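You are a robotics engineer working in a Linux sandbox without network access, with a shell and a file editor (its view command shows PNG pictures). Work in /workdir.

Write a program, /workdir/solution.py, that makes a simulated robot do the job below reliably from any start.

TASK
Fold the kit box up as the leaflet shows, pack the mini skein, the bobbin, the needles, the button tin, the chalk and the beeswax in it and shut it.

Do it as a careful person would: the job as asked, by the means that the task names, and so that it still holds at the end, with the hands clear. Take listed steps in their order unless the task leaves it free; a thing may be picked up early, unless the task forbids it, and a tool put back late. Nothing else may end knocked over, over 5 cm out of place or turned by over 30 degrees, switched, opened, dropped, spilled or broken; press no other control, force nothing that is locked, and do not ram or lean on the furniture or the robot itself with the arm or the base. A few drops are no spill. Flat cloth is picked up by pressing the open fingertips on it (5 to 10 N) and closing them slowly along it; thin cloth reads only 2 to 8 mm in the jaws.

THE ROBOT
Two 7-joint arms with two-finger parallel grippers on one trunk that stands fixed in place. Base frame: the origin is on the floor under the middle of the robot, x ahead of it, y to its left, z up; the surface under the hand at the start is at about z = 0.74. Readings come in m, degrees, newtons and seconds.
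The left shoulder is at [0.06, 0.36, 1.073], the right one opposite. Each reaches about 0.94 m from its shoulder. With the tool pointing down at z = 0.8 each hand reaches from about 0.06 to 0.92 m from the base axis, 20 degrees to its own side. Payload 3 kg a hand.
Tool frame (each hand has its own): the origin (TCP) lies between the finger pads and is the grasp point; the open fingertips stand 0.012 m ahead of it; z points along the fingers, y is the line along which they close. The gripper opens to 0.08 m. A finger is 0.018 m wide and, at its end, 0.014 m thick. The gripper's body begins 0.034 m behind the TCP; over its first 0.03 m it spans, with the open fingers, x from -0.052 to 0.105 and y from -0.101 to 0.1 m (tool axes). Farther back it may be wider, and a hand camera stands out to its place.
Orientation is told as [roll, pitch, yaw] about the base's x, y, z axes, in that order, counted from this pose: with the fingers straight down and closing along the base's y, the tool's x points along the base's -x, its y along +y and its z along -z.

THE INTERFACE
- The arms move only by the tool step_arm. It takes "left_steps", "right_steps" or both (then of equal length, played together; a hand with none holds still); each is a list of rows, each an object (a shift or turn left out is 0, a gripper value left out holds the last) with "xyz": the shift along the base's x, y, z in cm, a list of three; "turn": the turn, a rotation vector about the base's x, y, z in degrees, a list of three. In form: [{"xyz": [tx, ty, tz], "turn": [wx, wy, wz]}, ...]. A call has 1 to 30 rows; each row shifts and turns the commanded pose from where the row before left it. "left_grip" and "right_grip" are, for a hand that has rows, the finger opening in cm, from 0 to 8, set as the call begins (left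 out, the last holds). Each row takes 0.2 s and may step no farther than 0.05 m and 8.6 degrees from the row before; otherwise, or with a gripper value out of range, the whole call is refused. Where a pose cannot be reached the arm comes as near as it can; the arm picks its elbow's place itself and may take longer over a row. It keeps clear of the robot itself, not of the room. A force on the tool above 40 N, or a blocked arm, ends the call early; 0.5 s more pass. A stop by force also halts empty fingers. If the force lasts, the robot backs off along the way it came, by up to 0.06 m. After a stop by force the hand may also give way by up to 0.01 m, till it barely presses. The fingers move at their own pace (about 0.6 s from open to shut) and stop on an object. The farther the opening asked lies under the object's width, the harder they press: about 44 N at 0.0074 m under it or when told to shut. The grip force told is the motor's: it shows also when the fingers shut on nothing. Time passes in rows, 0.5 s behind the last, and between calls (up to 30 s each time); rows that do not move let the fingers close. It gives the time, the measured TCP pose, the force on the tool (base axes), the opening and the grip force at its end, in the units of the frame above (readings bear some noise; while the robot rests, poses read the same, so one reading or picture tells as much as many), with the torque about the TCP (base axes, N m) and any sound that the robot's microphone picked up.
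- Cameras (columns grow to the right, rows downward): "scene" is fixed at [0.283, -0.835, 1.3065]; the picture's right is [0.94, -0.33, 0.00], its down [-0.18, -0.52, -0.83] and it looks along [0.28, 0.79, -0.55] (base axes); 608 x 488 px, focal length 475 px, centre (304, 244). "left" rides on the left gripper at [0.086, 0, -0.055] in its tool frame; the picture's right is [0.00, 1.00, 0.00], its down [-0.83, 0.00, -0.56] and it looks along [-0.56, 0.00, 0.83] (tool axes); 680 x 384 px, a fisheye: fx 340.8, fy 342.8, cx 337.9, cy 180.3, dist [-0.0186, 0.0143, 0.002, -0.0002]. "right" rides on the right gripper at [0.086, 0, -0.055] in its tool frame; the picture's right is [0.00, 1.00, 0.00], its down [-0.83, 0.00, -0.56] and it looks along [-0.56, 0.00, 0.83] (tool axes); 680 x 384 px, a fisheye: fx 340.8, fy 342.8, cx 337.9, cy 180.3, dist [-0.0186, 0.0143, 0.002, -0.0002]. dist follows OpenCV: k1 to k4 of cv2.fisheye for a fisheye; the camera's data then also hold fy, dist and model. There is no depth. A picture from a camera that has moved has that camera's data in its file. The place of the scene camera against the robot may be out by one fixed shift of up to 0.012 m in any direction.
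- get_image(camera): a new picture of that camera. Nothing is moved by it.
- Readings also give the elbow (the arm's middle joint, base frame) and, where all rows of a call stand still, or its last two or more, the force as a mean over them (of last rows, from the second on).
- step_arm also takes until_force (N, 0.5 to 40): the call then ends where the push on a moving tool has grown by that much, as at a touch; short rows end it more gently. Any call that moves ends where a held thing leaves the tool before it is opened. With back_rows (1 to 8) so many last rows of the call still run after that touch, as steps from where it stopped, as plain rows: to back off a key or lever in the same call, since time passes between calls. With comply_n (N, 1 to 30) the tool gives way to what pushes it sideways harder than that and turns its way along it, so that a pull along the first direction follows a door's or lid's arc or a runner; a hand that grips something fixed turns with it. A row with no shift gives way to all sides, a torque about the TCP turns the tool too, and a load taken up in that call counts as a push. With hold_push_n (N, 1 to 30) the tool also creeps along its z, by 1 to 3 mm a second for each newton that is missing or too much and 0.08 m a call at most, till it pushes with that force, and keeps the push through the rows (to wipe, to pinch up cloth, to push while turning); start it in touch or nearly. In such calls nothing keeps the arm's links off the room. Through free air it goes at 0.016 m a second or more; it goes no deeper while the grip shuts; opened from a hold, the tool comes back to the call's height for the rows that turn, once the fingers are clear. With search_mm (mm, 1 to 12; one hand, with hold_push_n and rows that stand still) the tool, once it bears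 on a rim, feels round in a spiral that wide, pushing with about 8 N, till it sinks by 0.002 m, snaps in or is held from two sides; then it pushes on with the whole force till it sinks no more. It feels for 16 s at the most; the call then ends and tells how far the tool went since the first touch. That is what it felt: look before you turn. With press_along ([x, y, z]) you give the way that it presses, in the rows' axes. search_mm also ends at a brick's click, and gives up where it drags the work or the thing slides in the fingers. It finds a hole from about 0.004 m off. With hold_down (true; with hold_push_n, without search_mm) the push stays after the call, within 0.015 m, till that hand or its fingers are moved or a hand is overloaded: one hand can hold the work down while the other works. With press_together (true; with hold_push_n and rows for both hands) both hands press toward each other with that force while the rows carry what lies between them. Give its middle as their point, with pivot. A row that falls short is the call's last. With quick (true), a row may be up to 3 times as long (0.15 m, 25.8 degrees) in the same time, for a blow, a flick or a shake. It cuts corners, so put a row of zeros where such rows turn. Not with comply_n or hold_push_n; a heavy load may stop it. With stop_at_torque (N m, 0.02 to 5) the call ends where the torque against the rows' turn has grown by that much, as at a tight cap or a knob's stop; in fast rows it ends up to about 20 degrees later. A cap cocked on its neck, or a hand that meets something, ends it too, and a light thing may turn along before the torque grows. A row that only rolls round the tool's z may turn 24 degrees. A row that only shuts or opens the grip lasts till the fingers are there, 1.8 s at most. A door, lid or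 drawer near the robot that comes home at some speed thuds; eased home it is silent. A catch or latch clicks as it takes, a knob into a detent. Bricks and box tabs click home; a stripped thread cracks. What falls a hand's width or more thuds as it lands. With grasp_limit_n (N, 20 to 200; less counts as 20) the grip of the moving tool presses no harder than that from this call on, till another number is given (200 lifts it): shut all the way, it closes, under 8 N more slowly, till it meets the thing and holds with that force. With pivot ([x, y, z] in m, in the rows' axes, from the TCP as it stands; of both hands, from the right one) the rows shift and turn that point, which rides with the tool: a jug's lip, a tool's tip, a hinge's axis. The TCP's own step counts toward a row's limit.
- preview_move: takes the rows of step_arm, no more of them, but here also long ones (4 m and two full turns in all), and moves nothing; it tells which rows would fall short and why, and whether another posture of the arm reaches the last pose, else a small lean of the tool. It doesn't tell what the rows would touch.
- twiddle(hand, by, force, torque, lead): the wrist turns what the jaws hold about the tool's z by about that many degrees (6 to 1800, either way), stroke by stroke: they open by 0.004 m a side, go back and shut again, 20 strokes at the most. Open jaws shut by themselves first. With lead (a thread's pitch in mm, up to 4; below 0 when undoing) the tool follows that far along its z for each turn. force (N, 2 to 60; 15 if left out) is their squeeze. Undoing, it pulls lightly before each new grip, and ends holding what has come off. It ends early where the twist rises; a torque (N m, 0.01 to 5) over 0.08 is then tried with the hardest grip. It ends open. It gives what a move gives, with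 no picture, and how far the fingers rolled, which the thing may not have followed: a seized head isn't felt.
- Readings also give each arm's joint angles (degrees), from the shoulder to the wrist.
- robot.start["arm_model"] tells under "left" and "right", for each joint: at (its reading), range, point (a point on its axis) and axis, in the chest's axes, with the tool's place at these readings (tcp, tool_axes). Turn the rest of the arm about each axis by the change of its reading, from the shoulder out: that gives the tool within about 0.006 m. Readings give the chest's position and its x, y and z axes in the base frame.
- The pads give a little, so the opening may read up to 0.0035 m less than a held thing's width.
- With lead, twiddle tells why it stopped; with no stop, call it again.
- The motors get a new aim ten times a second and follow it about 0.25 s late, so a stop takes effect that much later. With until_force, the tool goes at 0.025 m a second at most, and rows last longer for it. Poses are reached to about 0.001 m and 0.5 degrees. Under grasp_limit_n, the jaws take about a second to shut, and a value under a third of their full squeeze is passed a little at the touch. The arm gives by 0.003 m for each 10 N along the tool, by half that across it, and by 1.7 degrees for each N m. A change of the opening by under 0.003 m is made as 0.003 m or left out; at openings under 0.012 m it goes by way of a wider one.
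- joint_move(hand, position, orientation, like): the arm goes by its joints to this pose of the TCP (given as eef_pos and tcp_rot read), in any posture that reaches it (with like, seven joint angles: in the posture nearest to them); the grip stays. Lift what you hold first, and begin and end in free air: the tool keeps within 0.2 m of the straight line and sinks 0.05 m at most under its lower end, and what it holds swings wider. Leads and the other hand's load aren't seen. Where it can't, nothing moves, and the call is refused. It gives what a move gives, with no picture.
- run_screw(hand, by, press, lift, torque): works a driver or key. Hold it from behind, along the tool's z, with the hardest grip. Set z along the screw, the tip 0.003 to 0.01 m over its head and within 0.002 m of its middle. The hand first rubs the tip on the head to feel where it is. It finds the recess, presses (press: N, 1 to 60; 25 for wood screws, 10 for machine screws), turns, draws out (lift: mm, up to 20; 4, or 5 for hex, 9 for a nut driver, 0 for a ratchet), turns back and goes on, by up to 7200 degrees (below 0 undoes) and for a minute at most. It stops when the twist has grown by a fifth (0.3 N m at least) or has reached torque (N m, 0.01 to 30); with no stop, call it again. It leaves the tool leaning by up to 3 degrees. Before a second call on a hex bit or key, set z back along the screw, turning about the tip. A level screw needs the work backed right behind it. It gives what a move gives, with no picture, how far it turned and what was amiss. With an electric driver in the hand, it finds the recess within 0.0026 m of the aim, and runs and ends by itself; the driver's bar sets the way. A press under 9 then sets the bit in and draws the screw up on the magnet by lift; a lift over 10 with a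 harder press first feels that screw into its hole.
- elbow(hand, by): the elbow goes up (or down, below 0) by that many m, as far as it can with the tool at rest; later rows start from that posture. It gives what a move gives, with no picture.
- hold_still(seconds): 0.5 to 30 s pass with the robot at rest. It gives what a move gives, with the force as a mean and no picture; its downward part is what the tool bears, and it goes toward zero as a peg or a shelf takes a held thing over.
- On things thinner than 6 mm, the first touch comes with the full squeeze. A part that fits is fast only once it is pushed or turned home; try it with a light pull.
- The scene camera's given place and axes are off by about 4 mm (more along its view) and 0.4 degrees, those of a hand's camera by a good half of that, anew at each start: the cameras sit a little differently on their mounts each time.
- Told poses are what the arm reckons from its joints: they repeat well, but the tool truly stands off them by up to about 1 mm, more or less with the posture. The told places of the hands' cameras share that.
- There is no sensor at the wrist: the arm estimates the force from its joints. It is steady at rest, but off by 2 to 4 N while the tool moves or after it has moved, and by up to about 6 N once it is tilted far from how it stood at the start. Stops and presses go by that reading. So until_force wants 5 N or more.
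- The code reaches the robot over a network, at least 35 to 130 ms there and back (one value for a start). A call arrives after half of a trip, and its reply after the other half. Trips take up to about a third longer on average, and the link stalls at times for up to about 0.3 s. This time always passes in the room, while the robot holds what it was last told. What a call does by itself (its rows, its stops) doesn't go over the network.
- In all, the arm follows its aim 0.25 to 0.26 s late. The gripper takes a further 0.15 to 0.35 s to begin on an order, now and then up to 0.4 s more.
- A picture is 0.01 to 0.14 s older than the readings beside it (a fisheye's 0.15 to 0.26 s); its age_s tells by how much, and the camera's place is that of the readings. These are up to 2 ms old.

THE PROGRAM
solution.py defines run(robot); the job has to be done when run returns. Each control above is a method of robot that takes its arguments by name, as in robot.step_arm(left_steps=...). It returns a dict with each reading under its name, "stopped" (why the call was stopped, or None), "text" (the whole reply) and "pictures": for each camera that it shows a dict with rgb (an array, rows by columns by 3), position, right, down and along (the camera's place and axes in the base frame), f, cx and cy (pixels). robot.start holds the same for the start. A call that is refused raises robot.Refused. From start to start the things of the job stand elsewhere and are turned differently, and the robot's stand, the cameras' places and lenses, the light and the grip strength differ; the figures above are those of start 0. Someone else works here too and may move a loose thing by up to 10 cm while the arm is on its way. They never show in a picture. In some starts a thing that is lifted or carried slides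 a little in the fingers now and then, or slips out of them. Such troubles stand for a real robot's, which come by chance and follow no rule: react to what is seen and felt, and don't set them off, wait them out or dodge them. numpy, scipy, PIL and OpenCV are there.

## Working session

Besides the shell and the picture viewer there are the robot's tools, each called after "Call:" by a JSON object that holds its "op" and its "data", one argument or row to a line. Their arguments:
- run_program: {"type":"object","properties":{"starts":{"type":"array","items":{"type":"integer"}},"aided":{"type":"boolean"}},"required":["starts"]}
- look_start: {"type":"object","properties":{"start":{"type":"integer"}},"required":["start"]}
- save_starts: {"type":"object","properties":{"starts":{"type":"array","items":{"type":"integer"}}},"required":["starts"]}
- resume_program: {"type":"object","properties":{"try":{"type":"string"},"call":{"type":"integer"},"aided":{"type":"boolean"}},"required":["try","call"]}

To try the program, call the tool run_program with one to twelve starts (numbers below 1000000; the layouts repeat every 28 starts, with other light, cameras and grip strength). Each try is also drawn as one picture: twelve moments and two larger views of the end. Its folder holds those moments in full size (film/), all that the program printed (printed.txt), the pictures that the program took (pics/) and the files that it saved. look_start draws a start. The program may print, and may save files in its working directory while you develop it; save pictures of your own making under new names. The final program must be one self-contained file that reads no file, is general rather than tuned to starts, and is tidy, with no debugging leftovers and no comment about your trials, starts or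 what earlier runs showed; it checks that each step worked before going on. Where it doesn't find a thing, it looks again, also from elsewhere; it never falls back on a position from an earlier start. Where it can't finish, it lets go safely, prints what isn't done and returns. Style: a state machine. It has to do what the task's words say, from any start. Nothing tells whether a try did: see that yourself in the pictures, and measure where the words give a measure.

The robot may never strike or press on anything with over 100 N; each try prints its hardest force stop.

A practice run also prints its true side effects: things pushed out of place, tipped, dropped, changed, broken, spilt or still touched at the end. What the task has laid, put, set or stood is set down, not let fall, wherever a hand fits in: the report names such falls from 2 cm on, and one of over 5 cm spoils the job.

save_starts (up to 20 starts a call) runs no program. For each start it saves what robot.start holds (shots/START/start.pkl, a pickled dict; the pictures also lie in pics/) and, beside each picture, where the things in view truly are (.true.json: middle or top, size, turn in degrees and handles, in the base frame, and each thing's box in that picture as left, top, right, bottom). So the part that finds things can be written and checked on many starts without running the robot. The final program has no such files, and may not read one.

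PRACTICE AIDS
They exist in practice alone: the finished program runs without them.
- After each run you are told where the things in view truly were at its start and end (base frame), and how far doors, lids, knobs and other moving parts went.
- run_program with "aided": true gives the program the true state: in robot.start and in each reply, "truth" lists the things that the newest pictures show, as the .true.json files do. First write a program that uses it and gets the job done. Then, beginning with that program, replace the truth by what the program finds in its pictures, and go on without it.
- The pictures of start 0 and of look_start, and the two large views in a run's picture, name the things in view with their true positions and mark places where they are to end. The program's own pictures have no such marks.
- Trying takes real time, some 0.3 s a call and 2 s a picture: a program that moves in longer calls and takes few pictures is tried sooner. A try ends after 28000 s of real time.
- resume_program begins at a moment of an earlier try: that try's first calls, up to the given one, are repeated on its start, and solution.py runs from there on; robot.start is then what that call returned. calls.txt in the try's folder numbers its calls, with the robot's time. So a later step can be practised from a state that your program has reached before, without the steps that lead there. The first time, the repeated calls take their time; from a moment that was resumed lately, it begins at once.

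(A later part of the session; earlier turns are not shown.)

```bash
cd /workdir && cat src/b_vision.py src/b_vision2.py
```

```text
# ---------------------------------------------------------------------------------- pictures

GRID = 0.004
GRID_X, GRID_Y = np.arange(0.1, 1.1, GRID), np.arange(-0.8, 0.7, GRID)
TABLE_GRID = np.stack(np.meshgrid(GRID_X, GRID_Y, [TABLE_Z], indexing="ij"), -1)[:, :, 0]
CARD_WARMTH = 0.26
BLEED = 0.5          # pixels by which blur spreads the card's colour


class Picture:
    """A hand camera's picture, taken with open jaws. Its colours are the log ratios warmth
    (red to blue), green and light, each less that of the table top."""

    def __init__(self, hand, shot, mount, table=None):
        self.hand = hand
        self.told = np.array(shot["position"]), np.array([shot["right"], shot["down"], shot["along"]])
        self.focal, self.centre = np.array([shot["f"], shot["fy"]]), np.array([shot["cx"], shot["cy"]])
        self.lens = np.polynomial.Polynomial([1, *shot["dist"]])
        self.correct(mount)
        red, green, blue = cv2.split(np.log(cv2.GaussianBlur(shot["rgb"].astype(np.float32), (0, 0), 1) + 4))
        colours = np.dstack([red - blue, green - (red + blue) / 2, (red + green + blue) / 3])
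        right, down = np.abs(np.indices(red.shape).T - self.centre[::-1]).T[::-1] / self.focal[:, None, None]
        down[:int(self.centre[1])] = 0
        self.valid = ~((right > 0.29) & (down > np.where(right < 0.64, 0.2, 0.36)))
        samples = self.from_above(colours)[np.outer(np.abs(GRID_X - 0.62) < 0.2, np.abs(GRID_Y) < 0.5)]
        samples = samples[np.isfinite(samples[:, 0])]
        warmth = np.percentile(samples[:, 0], 15) if table is None else table[0]
        self.table = np.median(samples[np.abs(samples[:, 0] - warmth) < 0.07], axis=0)
        self.colours = colours - self.table
        warmth = self.colours[..., 0]
        self.card = np.interp(warmth, [0.1, 0.28, 0.55, 0.7], [-1, 1, 1, -1]).astype(np.float32) * self.valid

    def correct(self, mount):
        """Applies the shift and turn by which the camera sits off its told place."""
        position, axes = self.told
        self.position = position + mount[:3] @ axes
        self.axes = Rotation.from_rotvec(mount[3:]).as_matrix() @ axes

    def project(self, points):
        local = (points - self.position) @ self.axes.T
        radius = np.linalg.norm(local[..., :2], axis=-1, keepdims=True) + 1e-9
        angle = np.minimum(np.arctan2(radius, local[..., 2:]), 1.5)
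        return self.centre + self.focal * local[..., :2] / radius * angle * self.lens(angle ** 2)

    def rays(self, pixels):
        """Unit directions in the camera's axes."""
        flat = (pixels - self.centre) / self.focal
        angle = radius = np.linalg.norm(flat, axis=-1, keepdims=True) + 1e-9
        for _ in range(6):
            angle = radius / self.lens(angle ** 2)
        return np.concatenate([flat / radius * np.sin(angle), np.cos(angle)], axis=-1)

    def onto_table(self, ways):
        return (self.position + ways * (TABLE_Z - self.position[2]) / np.minimum(ways[..., 2:], -1e-3))[..., :2]

    @staticmethod
    def sample(image, pixels):
        return cv2.remap(image, pixels.astype(np.float32), None, cv2.INTER_LINEAR)

    def shows(self, pixels):
        return self.sample(self.valid.astype(np.float32), pixels) > 0.99

    def from_above(self, image):
        """The image as it falls on the table grid, with NaN where nothing is seen."""
        pixels = self.project(TABLE_GRID)
        view = self.sample(image, pixels)
        view[~self.shows(pixels)] = np.nan
        return view


# ----------------------------------------------------------------------------------- the box

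def mirrored(*half):
    return [*half, *[(-u, v) for u, v in half[::-1]]]


def panel_name(side, part, end=None):
    return " ".join(filter(None, [{NEAR: "near", FAR: "far"}[side], {FRONT: "front", BACK: "back"}.get(end), part]))


def blank_panels():
    """Each panel's parent, the way from its crease outward, and its outline in the flat blank,
    which begins on the crease."""
    top, inner = HALF_V + WALL, HALF_V + WALL + WALL_TOP
    lid, edge, rim = -HALF_V - BACK_WALL, HALF_U + WALL, LID_U + WING
    panels = {
        "floor": (None, (0, 0), mirrored((HALF_U, -HALF_V), (HALF_U, HALF_V))),
        "front wall": ("floor", (0, 1), mirrored((HALF_U, HALF_V), (HALF_U, top))),
        "wall top": ("front wall", (0, 1), mirrored((HALF_U, top), (HALF_U, inner))),
        "inner wall": ("wall top", (0, 1), mirrored((0.0975, inner), (0.0975, inner + INNER))),
        "back wall": ("floor", (0, -1), mirrored((HALF_U, -HALF_V), (HALF_U, lid))),
        "lid": ("back wall", (0, -1), mirrored((LID_U, lid), (LID_U, -LID_END))),
        "flap": ("lid", (0, -1), mirrored((0.092, -LID_END), (0.08, -LID_END - FLAP))),
    }
    wall = [(HALF_U, -EAR_V), (HALF_U, EAR_V), (edge, EAR_V), (edge, -EAR_V)]
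    ear = [(0.1045, EAR_V), (0.152, EAR_V), (0.152, 0.142), (0.143, 0.163), (0.1045, 0.163)]
    wing = [(LID_U, -0.166), (0.113, -0.171), (0.128, -0.187), (rim, -0.214), (rim, -0.337), (LID_U, -0.355)]
    for side in (NEAR, FAR):
        panels[panel_name(side, "wall")] = "floor", (side, 0), np.multiply(wall, (side, 1))
        panels[panel_name(side, "wing")] = "lid", (side, 0), np.multiply(wing, (side, 1))
        for end in (FRONT, BACK):
            panels[panel_name(side, "ear", end)] = panel_name(side, "wall"), (0, end), np.multiply(ear, (side, end))
    return panels


PANELS = blank_panels()


def rim_points():
    """Points round both faces of every panel, as rows of panel, place and way along the rim."""
    rims = []
    for index, (_, _, outline) in enumerate(PANELS.values()):
        for z in (-HALF_CARD, HALF_CARD):
            rim = []
            for start, way in zip(outline, np.roll(outline, -1, axis=0) - outline):
                length = np.linalg.norm(way)
                rim += [(index, *(start + way * share), z, *way / length, 0)
                        for share in np.linspace(0, 1, 1 + int(length / 0.008), endpoint=False)]
            rims.append(np.array(rim))
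    return np.vstack(rims), np.cumsum([len(rim) for rim in rims])[:-1]


RIMS, RIM_ENDS = rim_points()


class Box:
    """Where the box lies and how far each crease is folded, in degrees."""

    def __init__(self, frame, angles):
        self.frame, self.angles = frame, {name: angles.get(name, 0.0) for name in PANELS}

    def folded(self, angles):
        return Box(self.frame, {**self.angles, **angles})

    def rims(self):
        """The rim points and the ways along the rim, in the base frame."""
        swings = Rotation.from_rotvec([np.array([dv, -du, 0]) * self.angles[name]
                                       for name, (_, (du, dv), _) in PANELS.items()], degrees=True).as_matrix()
        places = {None: (self.frame.axes, self.frame.to_base([0, 0, HALF_CARD]))}
        for (name, (parent, _, outline)), swing in zip(PANELS.items(), swings):
            rotation, shift = places[parent]
            crease = np.array([*outline[0], 0])
            places[name] = rotation @ swing, shift + rotation @ (crease - swing @ crease)
        rotations, shifts = (np.array([places[name][k] for name in PANELS])[RIMS[:, 0].astype(int)] for k in (0, 1))
        return np.einsum("nij,nj->ni", rotations, RIMS[:, 1:4]) + shifts, np.einsum("nij,nj->ni", rotations, RIMS[:, 4:])


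def silhouette(pixels, shape):
    mask = np.zeros(shape, np.uint8)
    for face in np.split(np.round(16 * pixels).astype(np.int32), RIM_ENDS):
        cv2.fillPoly(mask, [face], 1, shift=4)
    return mask


def overlap(box, pictures):
    """Card less bare ground within the box's silhouettes, in pixels."""
    points = box.rims()[0]
    return sum(float(picture.card[silhouette(picture.project(points), picture.card.shape) > 0].sum())
               for picture in pictures)


def search_table(box, pictures):
    """The box of that shape where its footprint covers the most card."""
    card = np.nansum([picture.from_above(picture.card) for picture in pictures], axis=0).clip(-1, 1)
    middle = 115

    def match(yaw):
        points = Box(Frame(0, 0, yaw), box.angles).rims()[0]
        footprint = silhouette(points[:, 1::-1] / GRID + middle, (2 * middle + 1,) * 2)
        cover = cv2.filter2D(card, -1, footprint.astype(np.float32), borderType=cv2.BORDER_CONSTANT)
        row, column = np.unravel_index(cover.argmax(), cover.shape)
        return cover.max(), GRID_X[row], GRID_Y[column], yaw

    return Box(Frame(*max(map(match, range(-60, 61, 2)))[1:]), box.angles)


def search_angle(box, name, pictures):
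    """The box with that crease at its best angle; where nothing tells, it stays as it was."""
    expected = box.angles[name]
    angle = max([expected, *range(0, 105, 4)],
                key=lambda angle: overlap(box.folded({name: angle}), pictures) - 4 * abs(angle - expected))
    return box.folded({name: angle})


def trace_outline(box, picture, reach):
    """Looks for the card's border within `reach` pixels of the silhouette's. Gives the rim
    points where it is found, the rays to it, and how many rim points were tried."""
    points, ways = box.rims()
    pixels = picture.project(points)
    along = picture.project(points + 0.001 * ways) - pixels
    normals = along[:, ::-1] * [1, -1] / (np.linalg.norm(along, axis=1, keepdims=True) + 1e-9)
    mask = silhouette(pixels, picture.card.shape).astype(np.float32)

    def lines(offsets, chosen=slice(None)):
        return pixels[chosen, None] + normals[chosen, None] * np.array(offsets)[:, None]

    normals *= np.where(np.diff(picture.sample(mask, lines([-3, 3]))) < 0, 1, -1)
    on_border = (picture.sample(mask, lines([-6, -3, -1, 1.7, 4, 7])) > 0.5) == [1, 1, 1, 0, 0, 0]
    chosen = np.flatnonzero(on_border.all(axis=1) & picture.shows(lines([-reach - 4, reach + 4])).all(axis=1))
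    if not len(chosen):
        return chosen, np.zeros((0, 3)), 0
    offsets = np.arange(-reach - 4, reach + 4.1, 0.5)
    profiles = picture.sample(picture.colours[..., 0].copy(), lines(offsets, chosen)).clip(0, CARD_WARMTH + 0.04)
    steps = cv2.filter2D(profiles, -1, np.linspace(1, -1, 13)[None] / 3.5)[:, 8:-8]
    best = (steps * (1 - 0.3 * (offsets[8:-8] / reach) ** 2)).argmax(axis=1)
    found = (steps[np.arange(len(chosen)), best] > 0.06) & (best > 0) & (best < steps.shape[1] - 1)
    borders = pixels[chosen] + normals[chosen] * (offsets[8 + best, None] - BLEED)
    return chosen[found], picture.rays(borders[found]), len(chosen)


def fit_box(box, pictures, creases, mounts=None):
    """Fits the place and those creases to the card's border, and with `mounts` the cameras'
    too. Gives the box and the share of its silhouettes' border that the pictures bear out."""
    expected = np.array([box.angles[name] for name in creases])
    values = np.r_[box.frame.x, box.frame.y, box.frame.yaw, expected, np.zeros(12 if mounts else 0)]
    spreads = np.r_[0.1, 0.1, 20, np.full(len(creases), 8), np.tile(np.repeat([0.0015, 0.003], 3), 2 if mounts else 0)]
    prior = values.copy()

    def unpack(values):
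        if mounts:
            mounts.update(zip(HANDS, values[-12:].reshape(2, 6)))
            for picture in pictures:
                picture.correct(mounts[picture.hand])
        return Box(Frame(*values[:3]), {**box.angles, **dict(zip(creases, values[3:]))})

    def misses(values):
        points, ways = unpack(values).rims()
        parts = []
        for picture, (chosen, rays, _) in zip(pictures, traces):
            sight = points[chosen] - picture.position
            normals = np.cross(rays @ picture.axes, ways[chosen])
            angles = (sight * normals).sum(axis=1) / np.linalg.norm(sight, axis=1) / np.linalg.norm(normals, axis=1)
            parts.append(angles * picture.focal[0])
        return np.concatenate(parts)

    def errors(values):
        pixels = misses(values)
        return np.r_[0.3 * pixels / (1 + (pixels / (reach / 3)) ** 2) ** 0.25, (values - prior) / spreads]

    for reach in (20, 10, 5, 5):
        traces = [trace_outline(unpack(values), picture, reach) for picture in pictures]
        values = least_squares(errors, values, x_scale=spreads, max_nfev=8).x
    return unpack(values), np.sum(np.abs(misses(values)) < 2.5) / max(60, sum(trace[2] for trace in traces))


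# -------------------------------------------------------------------------------- the things

def oblong(length, width, corner=0.0):
    ways = heading(np.arange(7.5, 360, 15)).T
    return np.sign(ways) * [length / 2 - corner, width / 2 - corner] + corner * ways


class Kind(NamedTuple):
    hue: tuple        # its range in degrees, from warmth toward green
    strength: tuple   # the range of that colour's strength
    coloured: tuple   # the heights between which it has that colour
    outline: object   # from above, as it lies between jaws that close along y
    symmetry: int     # the least turn after which it can be gripped alike
    slot: tuple       # its (u, v) in the box

    @property
    def width(self):
        return np.ptp(self.outline[:, 1])


HEXAGON = 0.02 * heading(np.arange(0, 360, 60)).T
KINDS = {
    "mini skein": Kind((135, 168), (0.5, 3), (0.006, 0.016), oblong(0.065, 0.035, 0.015), 180, (0.038, -0.0575)),
    "bobbin": Kind((-60, 9), (0.47, 0.8), (0, 0.021), oblong(0.034, 0.034, 0.017), 10, (-0.038, 0.069)),
    "needles": Kind((230, 290), (0.22, 1), (0, 0.016), oblong(0.08, 0.024), 180, (-0.038, -0.05)),
    "button tin": Kind((170, 200), (0.35, 2), (0.012, 0.018), oblong(0.046, 0.046, 0.023), 10, (-0.038, 0.021)),
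    "chalk": Kind((-8, 10), (0.8, 3), (0, 0.017), oblong(0.052, 0.04), 180, (0.038, 0.0105)),
    "beeswax": Kind((10.5, 25), (0.6, 3), (0, 0.017), HEXAGON, 60, (0.038, 0.066)),
}
WAYS = heading(np.arange(0, 360, 7.5)).T


class Thing(NamedTuple):
    name: str
    place: object     # (x, y)
    yaw: float
    misfit: float     # how far its silhouette is from the expected one, in metres
    distance: float   # from the camera

    def outline(self):
        return self.place + KINDS[self.name].outline @ turn("z", self.yaw)[:2, :2].T


def fit_thing(name, picture, pixels):
    """Fits the thing's outline to a patch's border, by how far each reaches in every direction."""
    kind = KINDS[name]
    eye, height = picture.position[:2], picture.position[2] - TABLE_Z
    shadow = ((picture.onto_table(picture.rays(pixels) @ picture.axes) - eye) @ WAYS.T).max(axis=0)
    reach = np.min([shadow * (1 - z / height) for z in kind.coloured], axis=0)
    yaws = np.arange(kind.symmetry)
    left = reach - (kind.outline @ turn("z", -yaws[:, None])[:, :2, :2] @ WAYS.T).max(axis=1)
    places = 2 * left @ WAYS / len(WAYS)
    left -= places @ WAYS.T
    best = left.std(axis=1).argmin()
    misfit = left[best].std() + 0.3 * abs(left[best].mean())
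    return Thing(name, eye + places[best], float(yaws[best]), misfit, np.hypot(np.linalg.norm(places[best]), height))


def spot_things(picture):
    """Every patch of a thing's colour, fitted as that thing."""
    strength, hue = cv2.cartToPolar(picture.colours[..., 0], picture.colours[..., 1], angleInDegrees=True)
    things = []
    for name, kind in KINDS.items():
        mask = (((hue - kind.hue[0]) % 360 < np.ptp(kind.hue)) & picture.valid
                & (kind.strength[0] < strength) & (strength < kind.strength[1])).astype(np.uint8)
        mask = cv2.morphologyEx(mask, cv2.MORPH_CLOSE, np.ones((3, 3)))
        for border in cv2.findContours(mask, cv2.RETR_EXTERNAL, cv2.CHAIN_APPROX_NONE)[0]:
            x, y, width, height = cv2.boundingRect(border)
            if mask[y:y + height, x:x + width].sum() > max(40, 0.3 * cv2.contourArea(cv2.convexHull(border))):
                things.append(fit_thing(name, picture, border[:, 0].astype(float)))
    return things


# --------------------------------------------------------------------------------- the table

def grid_cells(places):
    """(column, row) in the table grid."""
    return (places[..., 1::-1] - [GRID_Y[0], GRID_X[0]]) / GRID


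def first_border(views, axis, lines, within):
    """The first of these grid lines along which the colour changes nearly everywhere."""
    changes = seen = 0
    for view in views:
        view = np.moveaxis(view, axis, 0)[:, within]
        change = np.abs(view[lines - 1] - view[lines + 1])
        changes += (change > [0.04, 0.04, 0.08]).any(axis=-1).sum(axis=1)
        seen += np.isfinite(change[..., 0]).sum(axis=1)
    borders = lines[changes > 0.45 * seen + 10]
    if not len(borders):
        raise Setback("the table's border is not in sight")
    return borders[0]


class Table:
    """The table's front edge, its left end, where the room's wall is, and what stands on it."""

    def __init__(self, pictures, box, things):
        covered = silhouette(grid_cells(box.rims()[0]), TABLE_GRID.shape[:2])
        for thing in things:
            cv2.circle(covered, np.round(grid_cells(thing.place)).astype(int).tolist(), 13, 1, -1)
        covered = cv2.dilate(covered, np.ones((5, 5))) > 0
        views = np.array([picture.from_above(picture.colours) for picture in pictures])
        views[:, covered] = np.nan
        near = views.copy()
        near[[np.linalg.norm(TABLE_GRID - picture.position, axis=-1) > 0.6 for picture in pictures]] = np.nan
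        inward = np.flatnonzero(GRID_X < box.frame.x)[:0:-1]
        self.edge = GRID_X[first_border(near, 0, inward, (GRID_Y > -0.6) & (GRID_Y < 0.45))] - GRID / 2
        outward = np.flatnonzero(GRID_Y > 0.4)[:-1]
        self.end = GRID_Y[first_border(near, 1, outward, (GRID_X > self.edge) & (GRID_X < self.edge + 0.5))] + GRID
        bare = (np.abs(views) < [0.08, 0.08, 0.45]).all(axis=-1).any(axis=0)
        taken = np.isfinite(views[..., 0]).any(axis=0) & ~bare
        taken = cv2.morphologyEx(taken.astype(np.uint8), cv2.MORPH_OPEN, np.ones((7, 7))) > 0
        self.obstacles = TABLE_GRID[taken & (GRID_X[:, None] > self.edge + 0.1) & (GRID_Y < self.end - 0.03)][:, :2]
```

```bash
cd /workdir && cat src/c_fold.py
```

```text
# ----------------------------------------------------------------------------------- folding

CLEAR_Z = 0.11
SQUEEZE_N = 24       # keeps a card's edge on the pad that lifts it
GIVE_PER_N = 0.0005  # how far an arm gives sideways
TIPPING = 11         # degrees by which the tray is tipped to get a finger under an edge
LEAST_X = 0.42       # nearer than this a raised hand crowds its own shoulder


def home(arms, hand):
    """Where a hand waits with its camera on the box."""
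    x, y, _ = arms.frame.to_base([0, {LEFT: 0.2, RIGHT: -0.34}[hand], 0])
    return arms.frame.pose_from_base(at(max(x, LEAST_X), y, TABLE_Z + 0.2, across(hand)))


def off_the_wall(arms, pose):
    """The nearest pose from which the left hand can turn without meeting the room's wall."""
    return shifted(pose, dv=min(0, arms.turning_y - arms.frame.to_base(pose[0])[1]))


def fly(arms, hand, pose, swivel=0):
    """Travels to a pose in free air, from wherever the hand hovers."""
    if arms.aim[hand][0][1] > arms.turning_y + 0.01:
        arms.move({hand: [off_the_wall(arms, arms.aimed(hand))]})
    arms.travel(hand, off_the_wall(arms, pose), swivel)


def go_home(arms, hands=HANDS):
    for hand in hands:
        if np.linalg.norm(arms.aimed(hand)[0] - home(arms, hand)[0]) > 0.03:
            fly(arms, hand, home(arms, hand))
    arms.move({hand: [home(arms, hand)] * 2 for hand in hands}, dict.fromkeys(hands, 0.08))


def lane(hand, v=0.0):
    """Where a hand waits while the left one works on the near side and the right on the far."""
    own = OWN_SIDE[hand]
    return at(-0.14 * own, v + 0.2 * own, 0.16, tool(-45 * own))


def back_off(arms):
    """Takes the hands up and apart, one that holds the card last, lest the card springs away."""
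    poses = {hand: arms.pose(hand) for hand in HANDS}
    apart = poses[LEFT][0][:2] - poses[RIGHT][0][:2]
    apart *= 0.04 / np.linalg.norm(apart) if np.linalg.norm(apart) < 0.35 else 0

    def rise(hand):
        z = poses[hand][0][2]
        return [shifted(poses[hand], *apart * OWN_SIDE[hand] * share, max(least, height - z))
                for share, least, height in ((0.3, 0.03, 0.08), (1, 0.05, 0.14))]

    holding = [hand for hand in HANDS if 0.001 < arms.opening(hand) < 0.015]
    free = [hand for hand in HANDS if hand not in holding]
    for hands in filter(None, [free] + [[hand] for hand in holding]):
        if hands[0] in holding:
            arms.set_grip(hands[0], 0.04, grasp_limit_n=FIRM_N)
        try:
            arms.move({hand: rise(hand) for hand in hands}, step=0.02)
        except Setback:
            if min(arms.pose(hand)[0][2] for hand in hands) < 0.075:
                raise
    v = {hand: pose[0][1] for hand, pose in poses.items()}
    if v[LEFT] - v[RIGHT] < 0.1:
        arms.move({hand: [lane(hand, (v[LEFT] + v[RIGHT]) / 2)] for hand in HANDS})
    go_home(arms)


def drag_blank(arms, goal):
    """Presses a fingertip on the floor and one on the lid and draws the blank toward `goal`.
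    The hands go slowly, lest they chatter, and a little too far, for they slip."""
    start, spots = arms.frame, {LEFT: (0, 0.06), RIGHT: (0, -0.24)}

    def press(hand, z, share=0.0):
        return start.pose_from_base(start.toward(goal, share).pose_to_base(at(*spots[hand], z, across(hand, 15))))

    arms.move({hand: [press(hand, 0.1), press(hand, 0.009)] for hand in HANDS}, dict.fromkeys(HANDS, 0))
    arms.move({hand: [press(hand, 0.003)] * 3 for hand in HANDS}, step=0.001)
    arms.move({hand: [press(hand, 0.003, share) for share in (0.01, 0.03, 0.3, 0.6, 0.9, 1.15)] for hand in HANDS},
              step=0.003)
    arms.frame = goal
    arms.move({hand: [shifted(arms.aimed(hand), dz=dz) for dz in (0, 0.01, 0.1)] for hand in HANDS})


def lift_arc(width, squeezed):
    """(reach, height, tilt) of a pad that squeezes a panel's edge and lifts it, while the
    hand tilts just enough for its other finger to keep the card behind the crease down."""
    for angle in (1.5, 3, *range(5, 26, 2), 28, 31, 35, 40, 45, 50, 55, 55):
        height = width * sind(angle)
        reach = squeezed - width * (1 - cosd(angle)) - HALF_CARD * sind(angle)
        tilt = np.degrees(np.arcsin((height - 0.0035) / 0.09))
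        yield reach + 0.006 * max(0, angle - 20) / 35, height - 0.002 * angle / 55, min(tilt, 10)


class SideFold:
    """Stands a side wall or a wing up. One hand bars the way on the opposite side; the other
    lifts the panel's edge with a pad and then bends it far enough over to stay upright."""

    # The squeeze makes the far arm give upward and the near one downward.
    SINK = {LEFT: -0.0003, RIGHT: -0.0035}

    def __init__(self, arms, side, crease, width, v, other_is_flat):
        self.arms, self.side, self.crease, self.width, self.v = arms, side, crease, width, v
        self.other_is_flat = other_is_flat
        self.worker, self.helper = (LEFT, RIGHT) if side == NEAR else (RIGHT, LEFT)
        self.edge = crease + width
        self.radius = width - 0.012
        self.grip = {self.worker: 0.08, self.helper: 0 if other_is_flat else 0.08}

    def pad(self, reach, z, tilt):
        own, side = OWN_SIDE[self.worker], self.side
        jaw = turn("x", -own * 10) @ turn("y", -side * tilt) @ [-side * 0.04, 0, 0]
        return jaw + [side * reach, self.v, z + FINGER * sind(10)], tool(-90 * own, -side * tilt, own * 10)

    def bar(self, gap, z):
        if self.other_is_flat:
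            return at(-self.side * (self.edge + FINGER + gap), self.v, FINGER_THICK * sind(17) + z,
                      tool(0, 0, OWN_SIDE[self.helper] * 17))
        return at(-self.side * (self.crease + HALF_CARD + FINGER + gap), self.v, 0.001 + z, tool(0, -self.side * 9, 0))

    def push(self, reach, z):
        return at(self.side * (reach + FINGER), self.v, z, tool())

    def bend(self, angle):
        reach, z = self.radius * heading(angle) + 0.0005 * heading(angle + 90)
        return self.push(self.crease + reach, HALF_CARD + z)

    def bent_angle(self):
        u, _, z = self.arms.pose(self.worker)[0]
        return np.degrees(np.arctan2(z - HALF_CARD, abs(u) - FINGER - self.crease) + HALF_CARD / self.radius)

    def close_in(self, poses):
        """Brings the bar down and against the card while the worker passes these five poses."""
        arms, worker, helper = self.arms, self.worker, self.helper
        skim = -0.0003 if self.other_is_flat else 0.0015
        arms.travel(RIGHT, lane(RIGHT, self.v), np.interp(self.v, [WING_V, 0], [-55, -25]))
        arms.move({hand: [lane(hand, self.v)] for hand in HANDS})
        arms.move({worker: poses[:3], helper: [self.bar(0.012, 0.14), self.bar(0.007, 0.02), self.bar(0.007, 0.004)]},
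                  self.grip)
        arms.creep({worker: poses[3], helper: self.bar(0.007, skim)}, self.grip, 0.0008)
        arms.creep({worker: poses[4], helper: self.bar(-0.001, skim)}, self.grip, 0.0017)

    def squeeze(self, depth):
        self.arms.creep({self.worker: self.pad(self.edge - depth, self.SINK[self.worker], -3),
                         self.helper: self.bar(-depth, self.SINK[self.helper] - 0.0007)}, self.grip, 0.002, rest=2)
        return (self.arms.force(RIGHT)[0] - self.arms.force(LEFT)[0]) / 2

    def lift_edge(self):
        arms, worker, helper, edge = self.arms, self.worker, self.helper, self.edge
        self.close_in([self.pad(edge + gap, z, -3) for gap, z in
                       ((0.011, 0.14), (0.007, 0.02), (0.007, 0.004), (0.007, 0), (-0.001, -0.0003))])
        depth = 0.0105
        force = self.squeeze(depth)
        if force < SQUEEZE_N / 3:
            raise Setback("the card's edges are not between the hands")
        if force < SQUEEZE_N - 2:
            depth += min(0.005, (SQUEEZE_N - force) * GIVE_PER_N)
            self.squeeze(depth)
        arms.move({worker: [self.pad(reach, z + 0.7 * self.SINK[worker], tilt)
                            for reach, z, tilt in lift_arc(self.width, edge - depth)]}, step=0.01)
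        if abs(arms.force(helper)[0]) < 7:
            raise Setback("the edge slipped off the pad")
        arms.move({worker: [self.pad(edge - 0.009, 0.68 * self.width, 0), self.pad(edge + 0.001, 0.05, 0),
                            self.push(edge + 0.004, 0.045), self.push(edge + 0.004, 0.006)],
                   helper: [self.bar(-0.001, -0.001)]}, step=0.02)

    def run(self, angle, overbend, seconds):
        """Folds the panel on from the angle at which it stands."""
        arms, worker, helper, crease, width = self.arms, self.worker, self.helper, self.crease, self.width
        if angle < 15:
            self.lift_edge()
        else:
            self.close_in([self.push(self.edge + 0.007, z) for z in (0.14, 0.02, 0.006, 0.006, 0.006)])
        rising = [self.push(crease + width * cosd(a) - 0.002, max(0.006, width * sind(a) - 0.017))
                  for a in (25, 30, 40, 50, 60, 70, 80)]
        arms.move({worker: rising, helper: [self.bar(-0.003, self.SINK[helper] / 2 - 0.001)]}, step=0.01)
        arms.move({worker: [self.bend(a) for a in (*np.linspace(90, overbend, 10), overbend, overbend)]}, step=0.01)
        aim = overbend
        for _ in range(round(seconds / 3)):
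            aim = np.clip(aim + np.clip(overbend - self.bent_angle(), -4, 4), overbend - 5, overbend + 10)
            arms.move({worker: [self.bend(aim)] * 12}, step=0.001)
        outside = self.push(crease + 0.024, self.radius)
        arms.move({worker: [self.bend(a) for a in np.linspace(overbend, 90, 6)] + [outside],
                   helper: [self.bar(-0.001, -0.001)]}, step=0.01)
        arms.move({worker: [outside, self.push(crease + 0.024, CLEAR_Z)],
                   helper: [self.bar(0.012, 0.006), self.bar(0.012, CLEAR_Z)]})
        arms.move({hand: [shifted(arms.aimed(hand), du=-0.02 * OWN_SIDE[hand], dz=0.04), lane(hand, self.v)]
                   for hand in HANDS})


def wall_grip(hand, side, v, z=0.025, out=0.0):
    return at(side * (HALF_U + out), v, z, across(hand, 12))


def take_wall(arms, hand, side, end):
    """Pinches a side wall toward that end."""
    v = end * 0.07
    arms.travel(hand, wall_grip(hand, side, v, CLEAR_Z), -15 if (hand, side) == (RIGHT, FAR) else 0)
    arms.move({hand: [wall_grip(hand, side, v, 0.062, 0.003)]}, {hand: 0.04})
    arms.move({hand: [wall_grip(hand, side, v, 0.025, 0.003)]}, may_lean=False)
    arms.move({hand: [wall_grip(hand, side, v)] * 6}, {hand: 0}, may_lean=False)
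    if not 0.001 < arms.opening(hand) < 0.005:
        raise Setback("the side wall is not in the jaws")


def leave_wall(arms, hand):
    pose = arms.aimed(hand)
    arms.set_grip(hand, 0.04, rows=3)
    arms.move({hand: [shifted(pose, dz=z - pose[0][2]) for z in (0.062, CLEAR_Z)]})


def tipped(pose, share):
    """A pose that rides with the tray while its far side is raised by that share of TIPPING."""
    pivot, rotation = np.array([-LID_U - WING, 0, 0]), turn("y", -TIPPING * share)
    return pivot + rotation @ (pose[0] - pivot), rotation @ pose[1]


def fold_ear(arms, side, end):
    """One hand takes the side wall and keeps it, the other sweeps its ear well past square."""
    worker = LEFT if end == FRONT else RIGHT
    helper = OTHER[worker]

    def sweep(angle, z=0.024, gap=0.0):
        along = np.array([-side * sind(angle), end * cosd(angle), 0])
        normal = np.array([side * cosd(angle), end * sind(angle), 0])
        off = HALF_CARD + gap + 0.016 * abs(normal[0]) + FINGER * abs(normal[1])
        return np.array([side * HALF_U, end * EAR_V, z]) + 0.035 * along + off * normal, across(worker, 5)

    arms.travel(worker, sweep(0, CLEAR_Z, 0.024), 0)
    arms.set_grip(worker, 0, rows=1)
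    take_wall(arms, helper, side, -end)
    arms.move({worker: [sweep(0, gap=0.024)]}, may_lean=False)
    angles = np.linspace(0, 155, 14)
    arms.move({worker: [sweep(a) for a in angles] + [sweep(angles[-1])] * 2}, step=0.012, may_lean=False)
    arms.wait(3)
    arms.move({worker: [sweep(a) for a in angles[:6:-1]] + [sweep(80, gap=0.008), sweep(80, CLEAR_Z, 0.008)]},
              step=0.02)


def front_point(wall, top, inner, reach, off):
    """(v, z) of the inner wall's point `reach` from its crease and `off` toward its outer face."""
    total = wall + top + inner
    return (np.array([HALF_V, HALF_CARD]) + WALL * heading(wall) + WALL_TOP * heading(wall + top)
            + reach * heading(total) + off * heading(total - 90))


FRONT_U, HALF_OPEN = 0.055, 0.02


def before_front():
    return pad_at(FRONT_U, (0.275, 0.11), 20, HALF_OPEN)


def raise_front(arms):
    """The right hand, on the far wall, tips the tray so that a left finger gets under the front's
    edge and stands the front wall up."""
    u, half, held = FRONT_U, HALF_OPEN, arms.aimed(RIGHT)
    length = WALL + WALL_TOP + INNER
    edge_rise = (LID_U + WING + u) * sind(TIPPING)

    def scoop(angle, lean, z=0.0):
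        if angle + lean < 90:
            return pad_at(u, front_point(angle, 0, 0, INNER, HALF_CARD) + [0, z], lean, half, 0.016)
        return pad_at(u, front_point(angle, 0, 0, INNER - 0.016, HALF_CARD), lean, half)

    arms.move({RIGHT: [tipped(held, 1)] * 3}, step=0.01)
    under = scoop(0, 30, edge_rise)
    arms.move({LEFT: [shifted(under, dv=0.03, dz=0.03), shifted(under, dv=0.025), shifted(under, dv=-0.001)]},
              step=0.02)
    shares = np.linspace(1, 0, 7)[1:]
    arms.move({LEFT: [scoop(np.degrees(np.arcsin(edge_rise * (1 - s) / length)), 30, edge_rise * s)
                      for s in shares],
               RIGHT: [tipped(held, s) for s in shares]})
    arms.move({LEFT: [scoop(a, np.interp(a, [40, 90], [30, 15])) for a in [*range(25, 95, 5), 90, 90]]},
              step=0.01)
    arms.wait(2)
    arms.move({LEFT: [scoop(a, 20) for a in (80, 70, 60, 50, 40)]
               + [pad_at(u, vz, 20, half) for vz in ((0.215, 0.06), (0.215, 0.11))] + [before_front()]}, step=0.02)


def leading_tip(vz, lean):
    """The left hand with the tip of its leading finger at that (v, z)."""
    return pad_at(FRONT_U, vz, lean, -HALF_OPEN - FINGER_THICK / 2)


def on_inner_wall(wall, top, inner, reach, lean, lead=0.0):
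    off = HALF_CARD - lead + FINGER_THICK / 2 * abs(sind(wall + top + inner + lean))
    return leading_tip(front_point(wall, top, inner, reach, off), lean)


def bend_wall_top(arms):
    """Pushes close to the wall top, so that its crease yields before the inner wall's."""
    arms.move({LEFT: [leading_tip((0.215, 0.05), 25)]
               + [on_inner_wall(wall, 0, 0, 0.024, 25) for wall in range(40, 100, 10)]}, step=0.01)
    arms.move({LEFT: [on_inner_wall(90, top, 5, np.interp(top, [30, 90], [0.018, 0.026]),
                                    np.interp(top, [30, 90], [25, 15]), 0.004) for top in range(3, 93, 3)]}, step=0.005)


def right_rolled_front(arms):
    """Stands a front wall up again whose creases are bent already."""
    arms.move({LEFT: [leading_tip((v, 0.061), 12) for v in (0.2, 0.075)]}, step=0.008)


def front_grip(z, dv=0.0, u=FRONT_U):
    return at(u, HALF_V - WALL_TOP / 2 + dv, z, tool())


def roll_front(arms):
    """Swings the inner wall down over the ears and takes the double wall in the jaws."""
    def pad(total, lean, thick=0.0):
        return pad_at(FRONT_U, front_point(90, 90, total - 180, 0.04, HALF_CARD), lean, -HALF_OPEN - thick)

    arms.move({LEFT: [on_inner_wall(90, 80, inner, 0.036, 12, 0.002) for inner in range(20, 53, 3)]
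               + [pad(222, 10, 0.004), pad(230, 6), pad(240, 3), pad(248, 0)] + [front_grip(0.0115, -0.003)] * 3}, step=0.002)
    arms.move({LEFT: [front_grip(0.0115)] * 8}, {LEFT: 0}, step=0.002)
    if arms.opening(LEFT) < 0.007:
        raise Setback("the double wall is not in the jaws")


def latch_front(arms):
    """The jaws work the inner wall over the slots and the palm presses its tabs home."""
    arms.clicks = 0
    for rock in (0.003, 0.006, 0.006):
        for _ in range(10):
            if arms.opening(LEFT) < 0.01:
                break
            arms.move({LEFT: [front_grip(z) for z in (0.016, 0.006, 0.006, 0.012)]}, {LEFT: 0}, step=0.002)
        arms.move({LEFT: [front_grip(0.0125)] * 3}, {LEFT: 0.014})
        arms.move({LEFT: [front_grip(0)] + [front_grip(-0.001)] * 3}, {LEFT: 0.005}, step=0.002)
        if arms.clicks < 2:
            arms.move({LEFT: [front_grip(-0.001, dv) for dv in (-rock, rock, 0)]}, step=0.001)
        arms.move({LEFT: [front_grip(0.0115)]}, step=0.004)
        if arms.clicks:
            return
    raise Setback("the tabs did not click")


def take_front(arms):
    arms.move({LEFT: [front_grip(z, u=0) for z in (CLEAR_Z, 0.02)]}, {LEFT: 0.03})
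    arms.set_grip(LEFT, 0.005)
    if not 0.007 < arms.opening(LEFT) < 0.012:
        raise Setback("the front wall is not in the jaws")


def slide_tray(arms, goal, hands):
    """These hands, of which one holds the tray, take it to `goal`."""
    if not arms.frame.is_near(goal, 0.004, 1):
        arms.move({hand: [arms.frame.pose_from_base(goal.pose_to_base(arms.aimed(hand)))] for hand in hands}, step=0.02)
        arms.frame = goal


def leave_front(arms):
    pose = arms.aimed(LEFT)
    arms.move({LEFT: [pose] * 4 + [shifted(pose, dz=CLEAR_Z)]}, {LEFT: 0.024})


def lid_point(wall, lid=0.0, reach=LID, off=0.0):
    """(v, z) of the lid's point `reach` from its crease and `off` toward its outer face."""
    return (np.array([-HALF_V, HALF_CARD]) + BACK_WALL * heading(180 - wall)
            + reach * heading(180 - wall - lid) + off * heading(270 - wall - lid))


def flap_grip(wall, lean=0.0, u=0.0):
    """Holds the flap while the lid stands at that angle."""
    return pad_at(u, lid_point(wall) + 0.026 * heading(90 - lean), lean)


def raise_lid(arms):
    """The left hand, on the far wall, tips the tray so that a right finger gets under the
    flap. That hand stands back wall and lid up, then lays them back by the flap, which folds."""
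    u, half, held = 0.05, HALF_OPEN, arms.aimed(LEFT)
    edge_rise = (LID_U + WING + u) * sind(TIPPING)

    def scoop(angle, lean, z=0.0):
        if angle + lean < 90:
            return pad_at(u, lid_point(angle, 0, LID + FLAP, HALF_CARD) + [0, z], -lean, -half, 0.016)
        return pad_at(u, lid_point(angle, 0, LID + FLAP - 0.018, HALF_CARD), -lean, -half)

    under = scoop(0, 30, edge_rise)
    arms.travel(RIGHT, shifted(under, dv=-0.03, dz=0.1), 0)
    arms.move({LEFT: [tipped(held, 1)] * 3, RIGHT: [arms.aimed(RIGHT)]}, {RIGHT: 2 * half}, step=0.01)
    arms.move({RIGHT: [shifted(under, dv=-0.03, dz=0.03), shifted(under, dv=-0.025), shifted(under, dv=0.001)]},
              step=0.02)
    shares = np.linspace(1, 0, 7)[1:]
    rise = np.degrees(edge_rise / (BACK_WALL + LID + FLAP))
    arms.move({RIGHT: [scoop(rise * (1 - s), 30, edge_rise * s) for s in shares],
               LEFT: [tipped(held, s) for s in shares]})
    arms.move({RIGHT: [scoop(a, np.interp(a, [55, 88], [30, 0])) for a in (*range(10, 90, 5), 88)]}, step=0.02)
    arms.move({RIGHT: [flap_grip(90, 0, u)] * 7}, {RIGHT: 0})
    if not 0.001 < arms.opening(RIGHT) < 0.006:
        raise Setback("the flap is not in the jaws")
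    arms.move({RIGHT: [flap_grip(a, 0, u) for a in range(85, -5, -5)] + [flap_grip(-0.3, 4, u)] * 5}, step=0.02)
    pose = flap_grip(0, 0, u)
    arms.move({RIGHT: [pose] * 4 + [shifted(pose, dz=CLEAR_Z)]}, {RIGHT: 0.08})
    leave_wall(arms, LEFT)
```

```bash
cd /workdir && cat src/c_pack.py src/c_plan.py src/c_shut.py
```

```text
# ----------------------------------------------------------------------------------- packing

HOVER_Z = 0.1
CARRY_Z = 0.035      # clears the things on the table
OVER_WALL_Z = 0.075
GRASP_Z = 0.0065
RELEASE_Z = 0.0125   # the palm just clears the walls
GRASP_MARGIN = 0.009
GENTLE_N, FIRM_N = 20, 200
TURNING_V = HALF_V + 0.09
PUT_YAW = -90
PULL = 0.04
WRIST_RANGE = -195, 105


def bearing(arms, place):
    """The direction from the left shoulder to that (u, v), in the box frame."""
    u, v = place - arms.frame.from_base(arms.chains[LEFT].points[0])[:2]
    return np.degrees(np.arctan2(v, u))


def fly_over(arms, place, yaw):
    """Takes the open left hand over that (u, v), by the joints where the way is long."""
    (tip, rotation), goal = arms.aimed(LEFT), at(*place, HOVER_Z, tool(yaw))
    if np.linalg.norm(tip - goal[0]) > 0.05 or rotation[:, 1] @ goal[1][:, 1] < cosd(30):
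        fly(arms, LEFT, goal)
    arms.move({LEFT: [goal] * 3}, {LEFT: 0.08})


def pick(arms, grasp, width):
    def pose(z):
        return at(*grasp.place, z, tool(grasp.yaw))

    fly_over(arms, grasp.place, grasp.yaw)
    arms.move({LEFT: [pose(0.05), pose(0.03)]}, {LEFT: width + 2 * GRASP_MARGIN}, step=0.02)
    arms.move({LEFT: [pose(grasp.z)]}, step=0.006, until_force=12)
    arms.move({LEFT: [pose(grasp.z)] * 6}, {LEFT: 0}, grasp_limit_n=GENTLE_N)
    if not 0.7 * width < arms.opening(LEFT) < width + 0.008:
        let_go(arms)
        raise Setback("the thing is not squarely in the jaws")


def carry(arms, grasp, u):
    """Takes the thing low over the table to the front wall, turns it there and lifts it."""
    z = CARRY_Z if grasp.place[1] > HALF_V + 0.055 else OVER_WALL_Z
    places = np.linspace(grasp.place, [u, TURNING_V], 4)
    wrist = grasp.yaw - bearing(arms, grasp.place)
    arms.move({LEFT: [at(*place, z, tool(wrist + bearing(arms, place))) for place in places]})
    arms.travel(LEFT, at(u, TURNING_V, z, tool(PUT_YAW)), 0)
    arms.move({LEFT: [at(u, HALF_V + 0.06, OVER_WALL_Z, tool(PUT_YAW))]})


def holds_thing(arms):
    return arms.opening(LEFT) > 0.015 and arms.reply["left_gripper_force"] > GENTLE_N / 4


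def let_go(arms):
    pose = arms.aimed(LEFT)
    arms.move({LEFT: [pose] * 4 + [shifted(pose, dz=HOVER_Z - pose[0][2])]},
              {LEFT: min(0.08, arms.opening(LEFT) + 0.012)}, grasp_limit_n=FIRM_N)


def set_down(arms, z):
    """Lowers the thing to that height, or until it touches, and lets go."""
    pose = arms.aimed(LEFT)
    try:
        arms.move({LEFT: [shifted(pose, dz=z - pose[0][2])]}, step=0.006, until_force=10)
    except Setback:
        if not holds_thing(arms) or arms.pose(LEFT)[0][2] > 0.034:
            raise
    let_go(arms)


def put(arms, slot):
    arms.move({LEFT: [at(*slot, OVER_WALL_Z, tool(PUT_YAW))]})
    arms.move({LEFT: [at(*slot, 0.036, tool(PUT_YAW))]}, until_force=10)
    if not holds_thing(arms):
        raise Setback("the thing has left the jaws")
    set_down(arms, RELEASE_Z)


def put_back(arms):
    """Sets the thing down on the table before the box."""
    (u, v, z), rotation = arms.pose(LEFT)
    arms.move({LEFT: [at(u, v, OVER_WALL_Z, rotation), at(u, TURNING_V, OVER_WALL_Z, rotation)]})
    set_down(arms, GRASP_Z)


def pull_in(arms, thing, yaw, room):
    """Two fingertips go down behind a thing and draw it toward the camera's side at that yaw.
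    They keep within `room` beyond its middle."""
    place, way = arms.frame.from_base([*thing.place, 0])[:2], heading(yaw)
    outline = (thing.outline() - thing.place) @ turn("z", yaw + arms.frame.yaw)[:2, :2]
    outline = np.linspace(outline, np.roll(outline, 1, axis=0), 12).reshape(-1, 2)
    behind = min(room, outline[np.abs(outline[:, 1]) > 0.011, 0].max() + FINGER + 0.006)

    def pose(along, z, lean=-12):
        return at(*place + along * way, z, turn("z", yaw) @ tool(0, lean))

    fly_over(arms, place, yaw)
    arms.move({LEFT: [pose(0, HOVER_Z), pose(behind, 0.06), pose(behind, 0.03)]}, {LEFT: 0.028})
    arms.move({LEFT: [pose(behind, 0.008), pose(behind - PULL - 0.01, 0.008)]}, step=0.006, until_force=12)
    arms.move({LEFT: [pose(behind - PULL, 0.012), pose(behind - PULL, 0.06), pose(-PULL, HOVER_Z, 0)]})


# ---------------------------------------------------------------------------------- planning

WALL_GAP = 0.018     # between the table's end and the room's wall
LEANS_BACK = 0.03    # the leaflet, from its foot to the height of the palm
# The hand's body and its camera from above, at yaw 0.
BODY = np.array([[[-0.052, -0.101], [0.052, 0.101]], [[-0.115, -0.035], [0, 0.035]]])


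def clearance(points, rectangle):
    """How far the nearest point lies outside a rectangle, given by its low and high corner."""
    return np.maximum(rectangle[0] - points, points - rectangle[1]).max(axis=1).min(initial=1)


def outlines(things):
    return np.vstack([np.zeros((0, 2))] + [thing.outline() for thing in things])


class Room(NamedTuple):
    """What a step needs of the box's place."""
    beyond: float     # free on the far side of its middle
    ahead: float      # free on the front's side of its middle
    highest_y: float  # for the arms' reach


SIDES_ROOM = Room(0.23, 0.26, -0.1)
EAR_ROOM = Room(0.195, 0.23, -0.07)
FRONT_ROOM = Room(0.195, 0.275, -0.1)
BACK_ROOM = Room(0.23, 0.143, 0.03)
PACKING_ROOM = Room(0.21, 0.25, -0.11)


def work_place(table, things, room):
    beyond = table.obstacles[np.abs(table.obstacles[:, 1] + 0.2) < 0.35]
    x = max(min(0.5, beyond[:, 0].min(initial=1) - room.beyond), table.edge + 0.135)
    points = outlines(things)
    return Frame(x, min(room.highest_y, points[np.abs(points[:, 0] - x) < 0.2, 1].min(initial=1) - room.ahead))


class Grasp(NamedTuple):
    merit: float
    yaw: float
    z: float
    hand_room: float
    finger_room: float
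    place: object     # (u, v)


def plan_grasp(arms, thing, others, table):
    """The best way to grip a thing, with the room that it leaves the hand and the fingers."""
    kind = KINDS[thing.name]
    place = arms.frame.from_base([*thing.place, 0])[:2]
    corners = np.c_[PANELS["floor"][2], np.zeros(4)]
    tray = arms.frame.to_base(np.linspace(corners, np.roll(corners, 1, axis=0), 30).reshape(-1, 3))[:, :2]
    wall = np.c_[GRID_X, np.full(len(GRID_X), table.end + WALL_GAP)]
    tall, low = np.vstack([table.obstacles + [LEANS_BACK, 0], wall]), np.vstack([tray, outlines(others)])
    reach = kind.width / 2 + GRASP_MARGIN + FINGER_THICK
    fingers = np.array([[[-FINGER, -reach], [FINGER, reach]]])

    def grasp(yaw):
        def room(points, parts):
            return min(clearance((points - thing.place) @ turn("z", yaw + arms.frame.yaw)[:2, :2], part) for part in parts)

        slant = abs(arms.tcp_for(LEFT, at(*place, GRASP_Z, tool(yaw)))[1][2, 1])
        z = max(GRASP_Z if room(tray, BODY) > 0.004 else RELEASE_Z - 0.001, 0.002 + slant * reach)
        hand, finger = room(tall, BODY), room(low, fingers)
        merit = 3 * min(hand, 0.02) + min(finger, 0.012) - z - 0.03 * slant - 2e-5 * abs(yaw - PUT_YAW)
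        return Grasp(merit, yaw, z, hand, finger, place)

    yaws = thing.yaw - arms.frame.yaw + np.arange(-540, 361, kind.symmetry)
    wrist = yaws - bearing(arms, place)
    return max(map(grasp, yaws[(WRIST_RANGE[0] < wrist) & (wrist < WRIST_RANGE[1])]))


# ---------------------------------------------------------------------------------- shutting

def front_finger(v, z, lean):
    """The left hand's shut fingers before the front wall."""
    return at(0, v, z, across(LEFT, lean))


def lid_finger(wall, lid, reach, lean=35):
    """The right hand's shut fingers on the lid's outer face, or under its end while it is low."""
    total = wall + lid
    if total + lean < 90:
        place = lid_point(wall, lid, LID, 0.002) - 0.011 * heading(lean) - 0.02 * heading(90 + lean)
    else:
        place = lid_point(wall, lid, reach, 0.002 + FINGER * abs(sind(total + lean)))
    return at(0, *place, across(RIGHT, lean))


def push_lid(lid):
    """Close to the lid's crease, so that the back wall stays up."""
    return lid_finger(np.interp(lid, [60, 76], [91, 90]), lid, 0.055, np.interp(lid, [10, 50], [35, 10]))


def barring():
    """The left hand's way down to where it keeps the tray from sliding."""
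    return [front_finger(*place) for place in ((0.17, 0.09, 20), (0.125, 0.04, 35), (0.116, 0.04, 35))]


def stand_lid(arms):
    """Holds the lid up by its flap until the crease keeps it high enough for a hand to get under."""
    def grip(wall):
        return flap_grip(wall, np.clip(wall - 45, 0, 40))

    arms.move({RIGHT: [shifted(grip(0), dv=-0.01, dz=0.09), shifted(grip(0), dv=-0.01)], LEFT: barring()}, {LEFT: 0})
    arms.move({RIGHT: [grip(0)] * 7}, {RIGHT: 0})
    if not 0.001 < arms.opening(RIGHT) < 0.006:
        raise Setback("the flap is not in the jaws")
    arms.move({RIGHT: [grip(wall) for wall in (*range(5, 95, 5), 90, 90)]}, step=0.025)
    arms.wait(10)
    arms.move({RIGHT: [grip(wall) for wall in range(85, 35, -5)]}, step=0.025)
    arms.move({RIGHT: [grip(40)] * 3 + [shifted(grip(40), dz=0.065), home(arms, RIGHT)],
               LEFT: [*barring()[::-1], home(arms, LEFT)]}, {RIGHT: 0.05})


def sweep_lid_over(arms, slope):
    """The right hand gets under the straight lid, stands it up, slides down its back and tips it over."""
    under = lid_finger(slope - 4, 0, LID)
    arms.move({RIGHT: [shifted(under, dv=-0.08, dz=0.17), shifted(under, dv=-0.07), under], LEFT: barring()},
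              dict.fromkeys(HANDS, 0))
    arms.move({RIGHT: [lid_finger(wall, 3, LID - 0.02) for wall in np.linspace(slope, 85, 7)]
               + [lid_finger(88, 3, reach) for reach in (0.16, 0.1, 0.055, 0.055)]}, step=0.02)
    arms.move({RIGHT: [push_lid(lid) for lid in range(6, 58, 2)]}, step=0.007)


def shove_lid_over(arms, lid):
    """For a lid that has sprung back to that bend, which would only bend more under a push high up."""
    arc = [lid_finger(wall, lid, 0.016) for wall in range(45, 95, 5)]
    arms.move({RIGHT: [shifted(arc[0], dv=-0.25, dz=0.15), shifted(arc[0], dv=-0.2)], LEFT: barring()},
              dict.fromkeys(HANDS, 0))
    arms.move({RIGHT: arc[:1]}, step=0.015)
    arms.move({RIGHT: arc + [lid_finger(90, angle, 0.016) for angle in np.linspace(lid, 56, 8)]}, step=0.003)
    arms.move({RIGHT: [push_lid(57)]}, step=0.004)


def tuck_flap(arms):
    """The left fingers' corner rubs up the flap's face and bends it in behind the front wall.
    That keeps the lid against the right hand, whose friction holds the tray in place."""
    def tuck(lid, flap, reach, gap=0.0):
        way = 90 - lid - flap
        corner = lid_point(90, lid) + reach * heading(way) + (HALF_CARD + gap) * heading(way + 90)
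        v, z = corner + FINGER * heading(-20)
        return front_finger(v, max(z, 0.066), 20)

    way_up = (0.14, 0.045, 22), (0.16, 0.06, 15), (0.165, 0.08, 15), (0.165, 0.125, 20), (0.165, 0.125, 20)
    arms.move({LEFT: [front_finger(*place) for place in way_up] + [tuck(70, 48, 0.037, 0.02)],
               RIGHT: [push_lid(lid) for lid in (57, 60, 66, 66, 72)]})
    arms.move({LEFT: [tuck(70, flap, np.interp(flap, [45, 90], [0.037, 0.022])) for flap in range(45, 115, 5)]}, step=0.005)
    lids = [*range(73, 85), 84, 84]
    arms.move({LEFT: [tuck(lid - 2, 190 - lid, 0.02) for lid in lids], RIGHT: [push_lid(lid) for lid in lids]})
    arms.move({LEFT: [front_finger(0.14, 0.075, 20), front_finger(0.16, 0.12, 10), home(arms, LEFT)]})


def press_lid_home(arms):
    arms.move({RIGHT: [push_lid(lid) for lid in range(85, 94)]})
    arms.wait(10)
    arms.move({RIGHT: [shifted(push_lid(93), dz=0.015)]}, step=0.004)
    arms.move({RIGHT: [shifted(push_lid(93), dv=-0.03, dz=0.08), home(arms, RIGHT)]})
```

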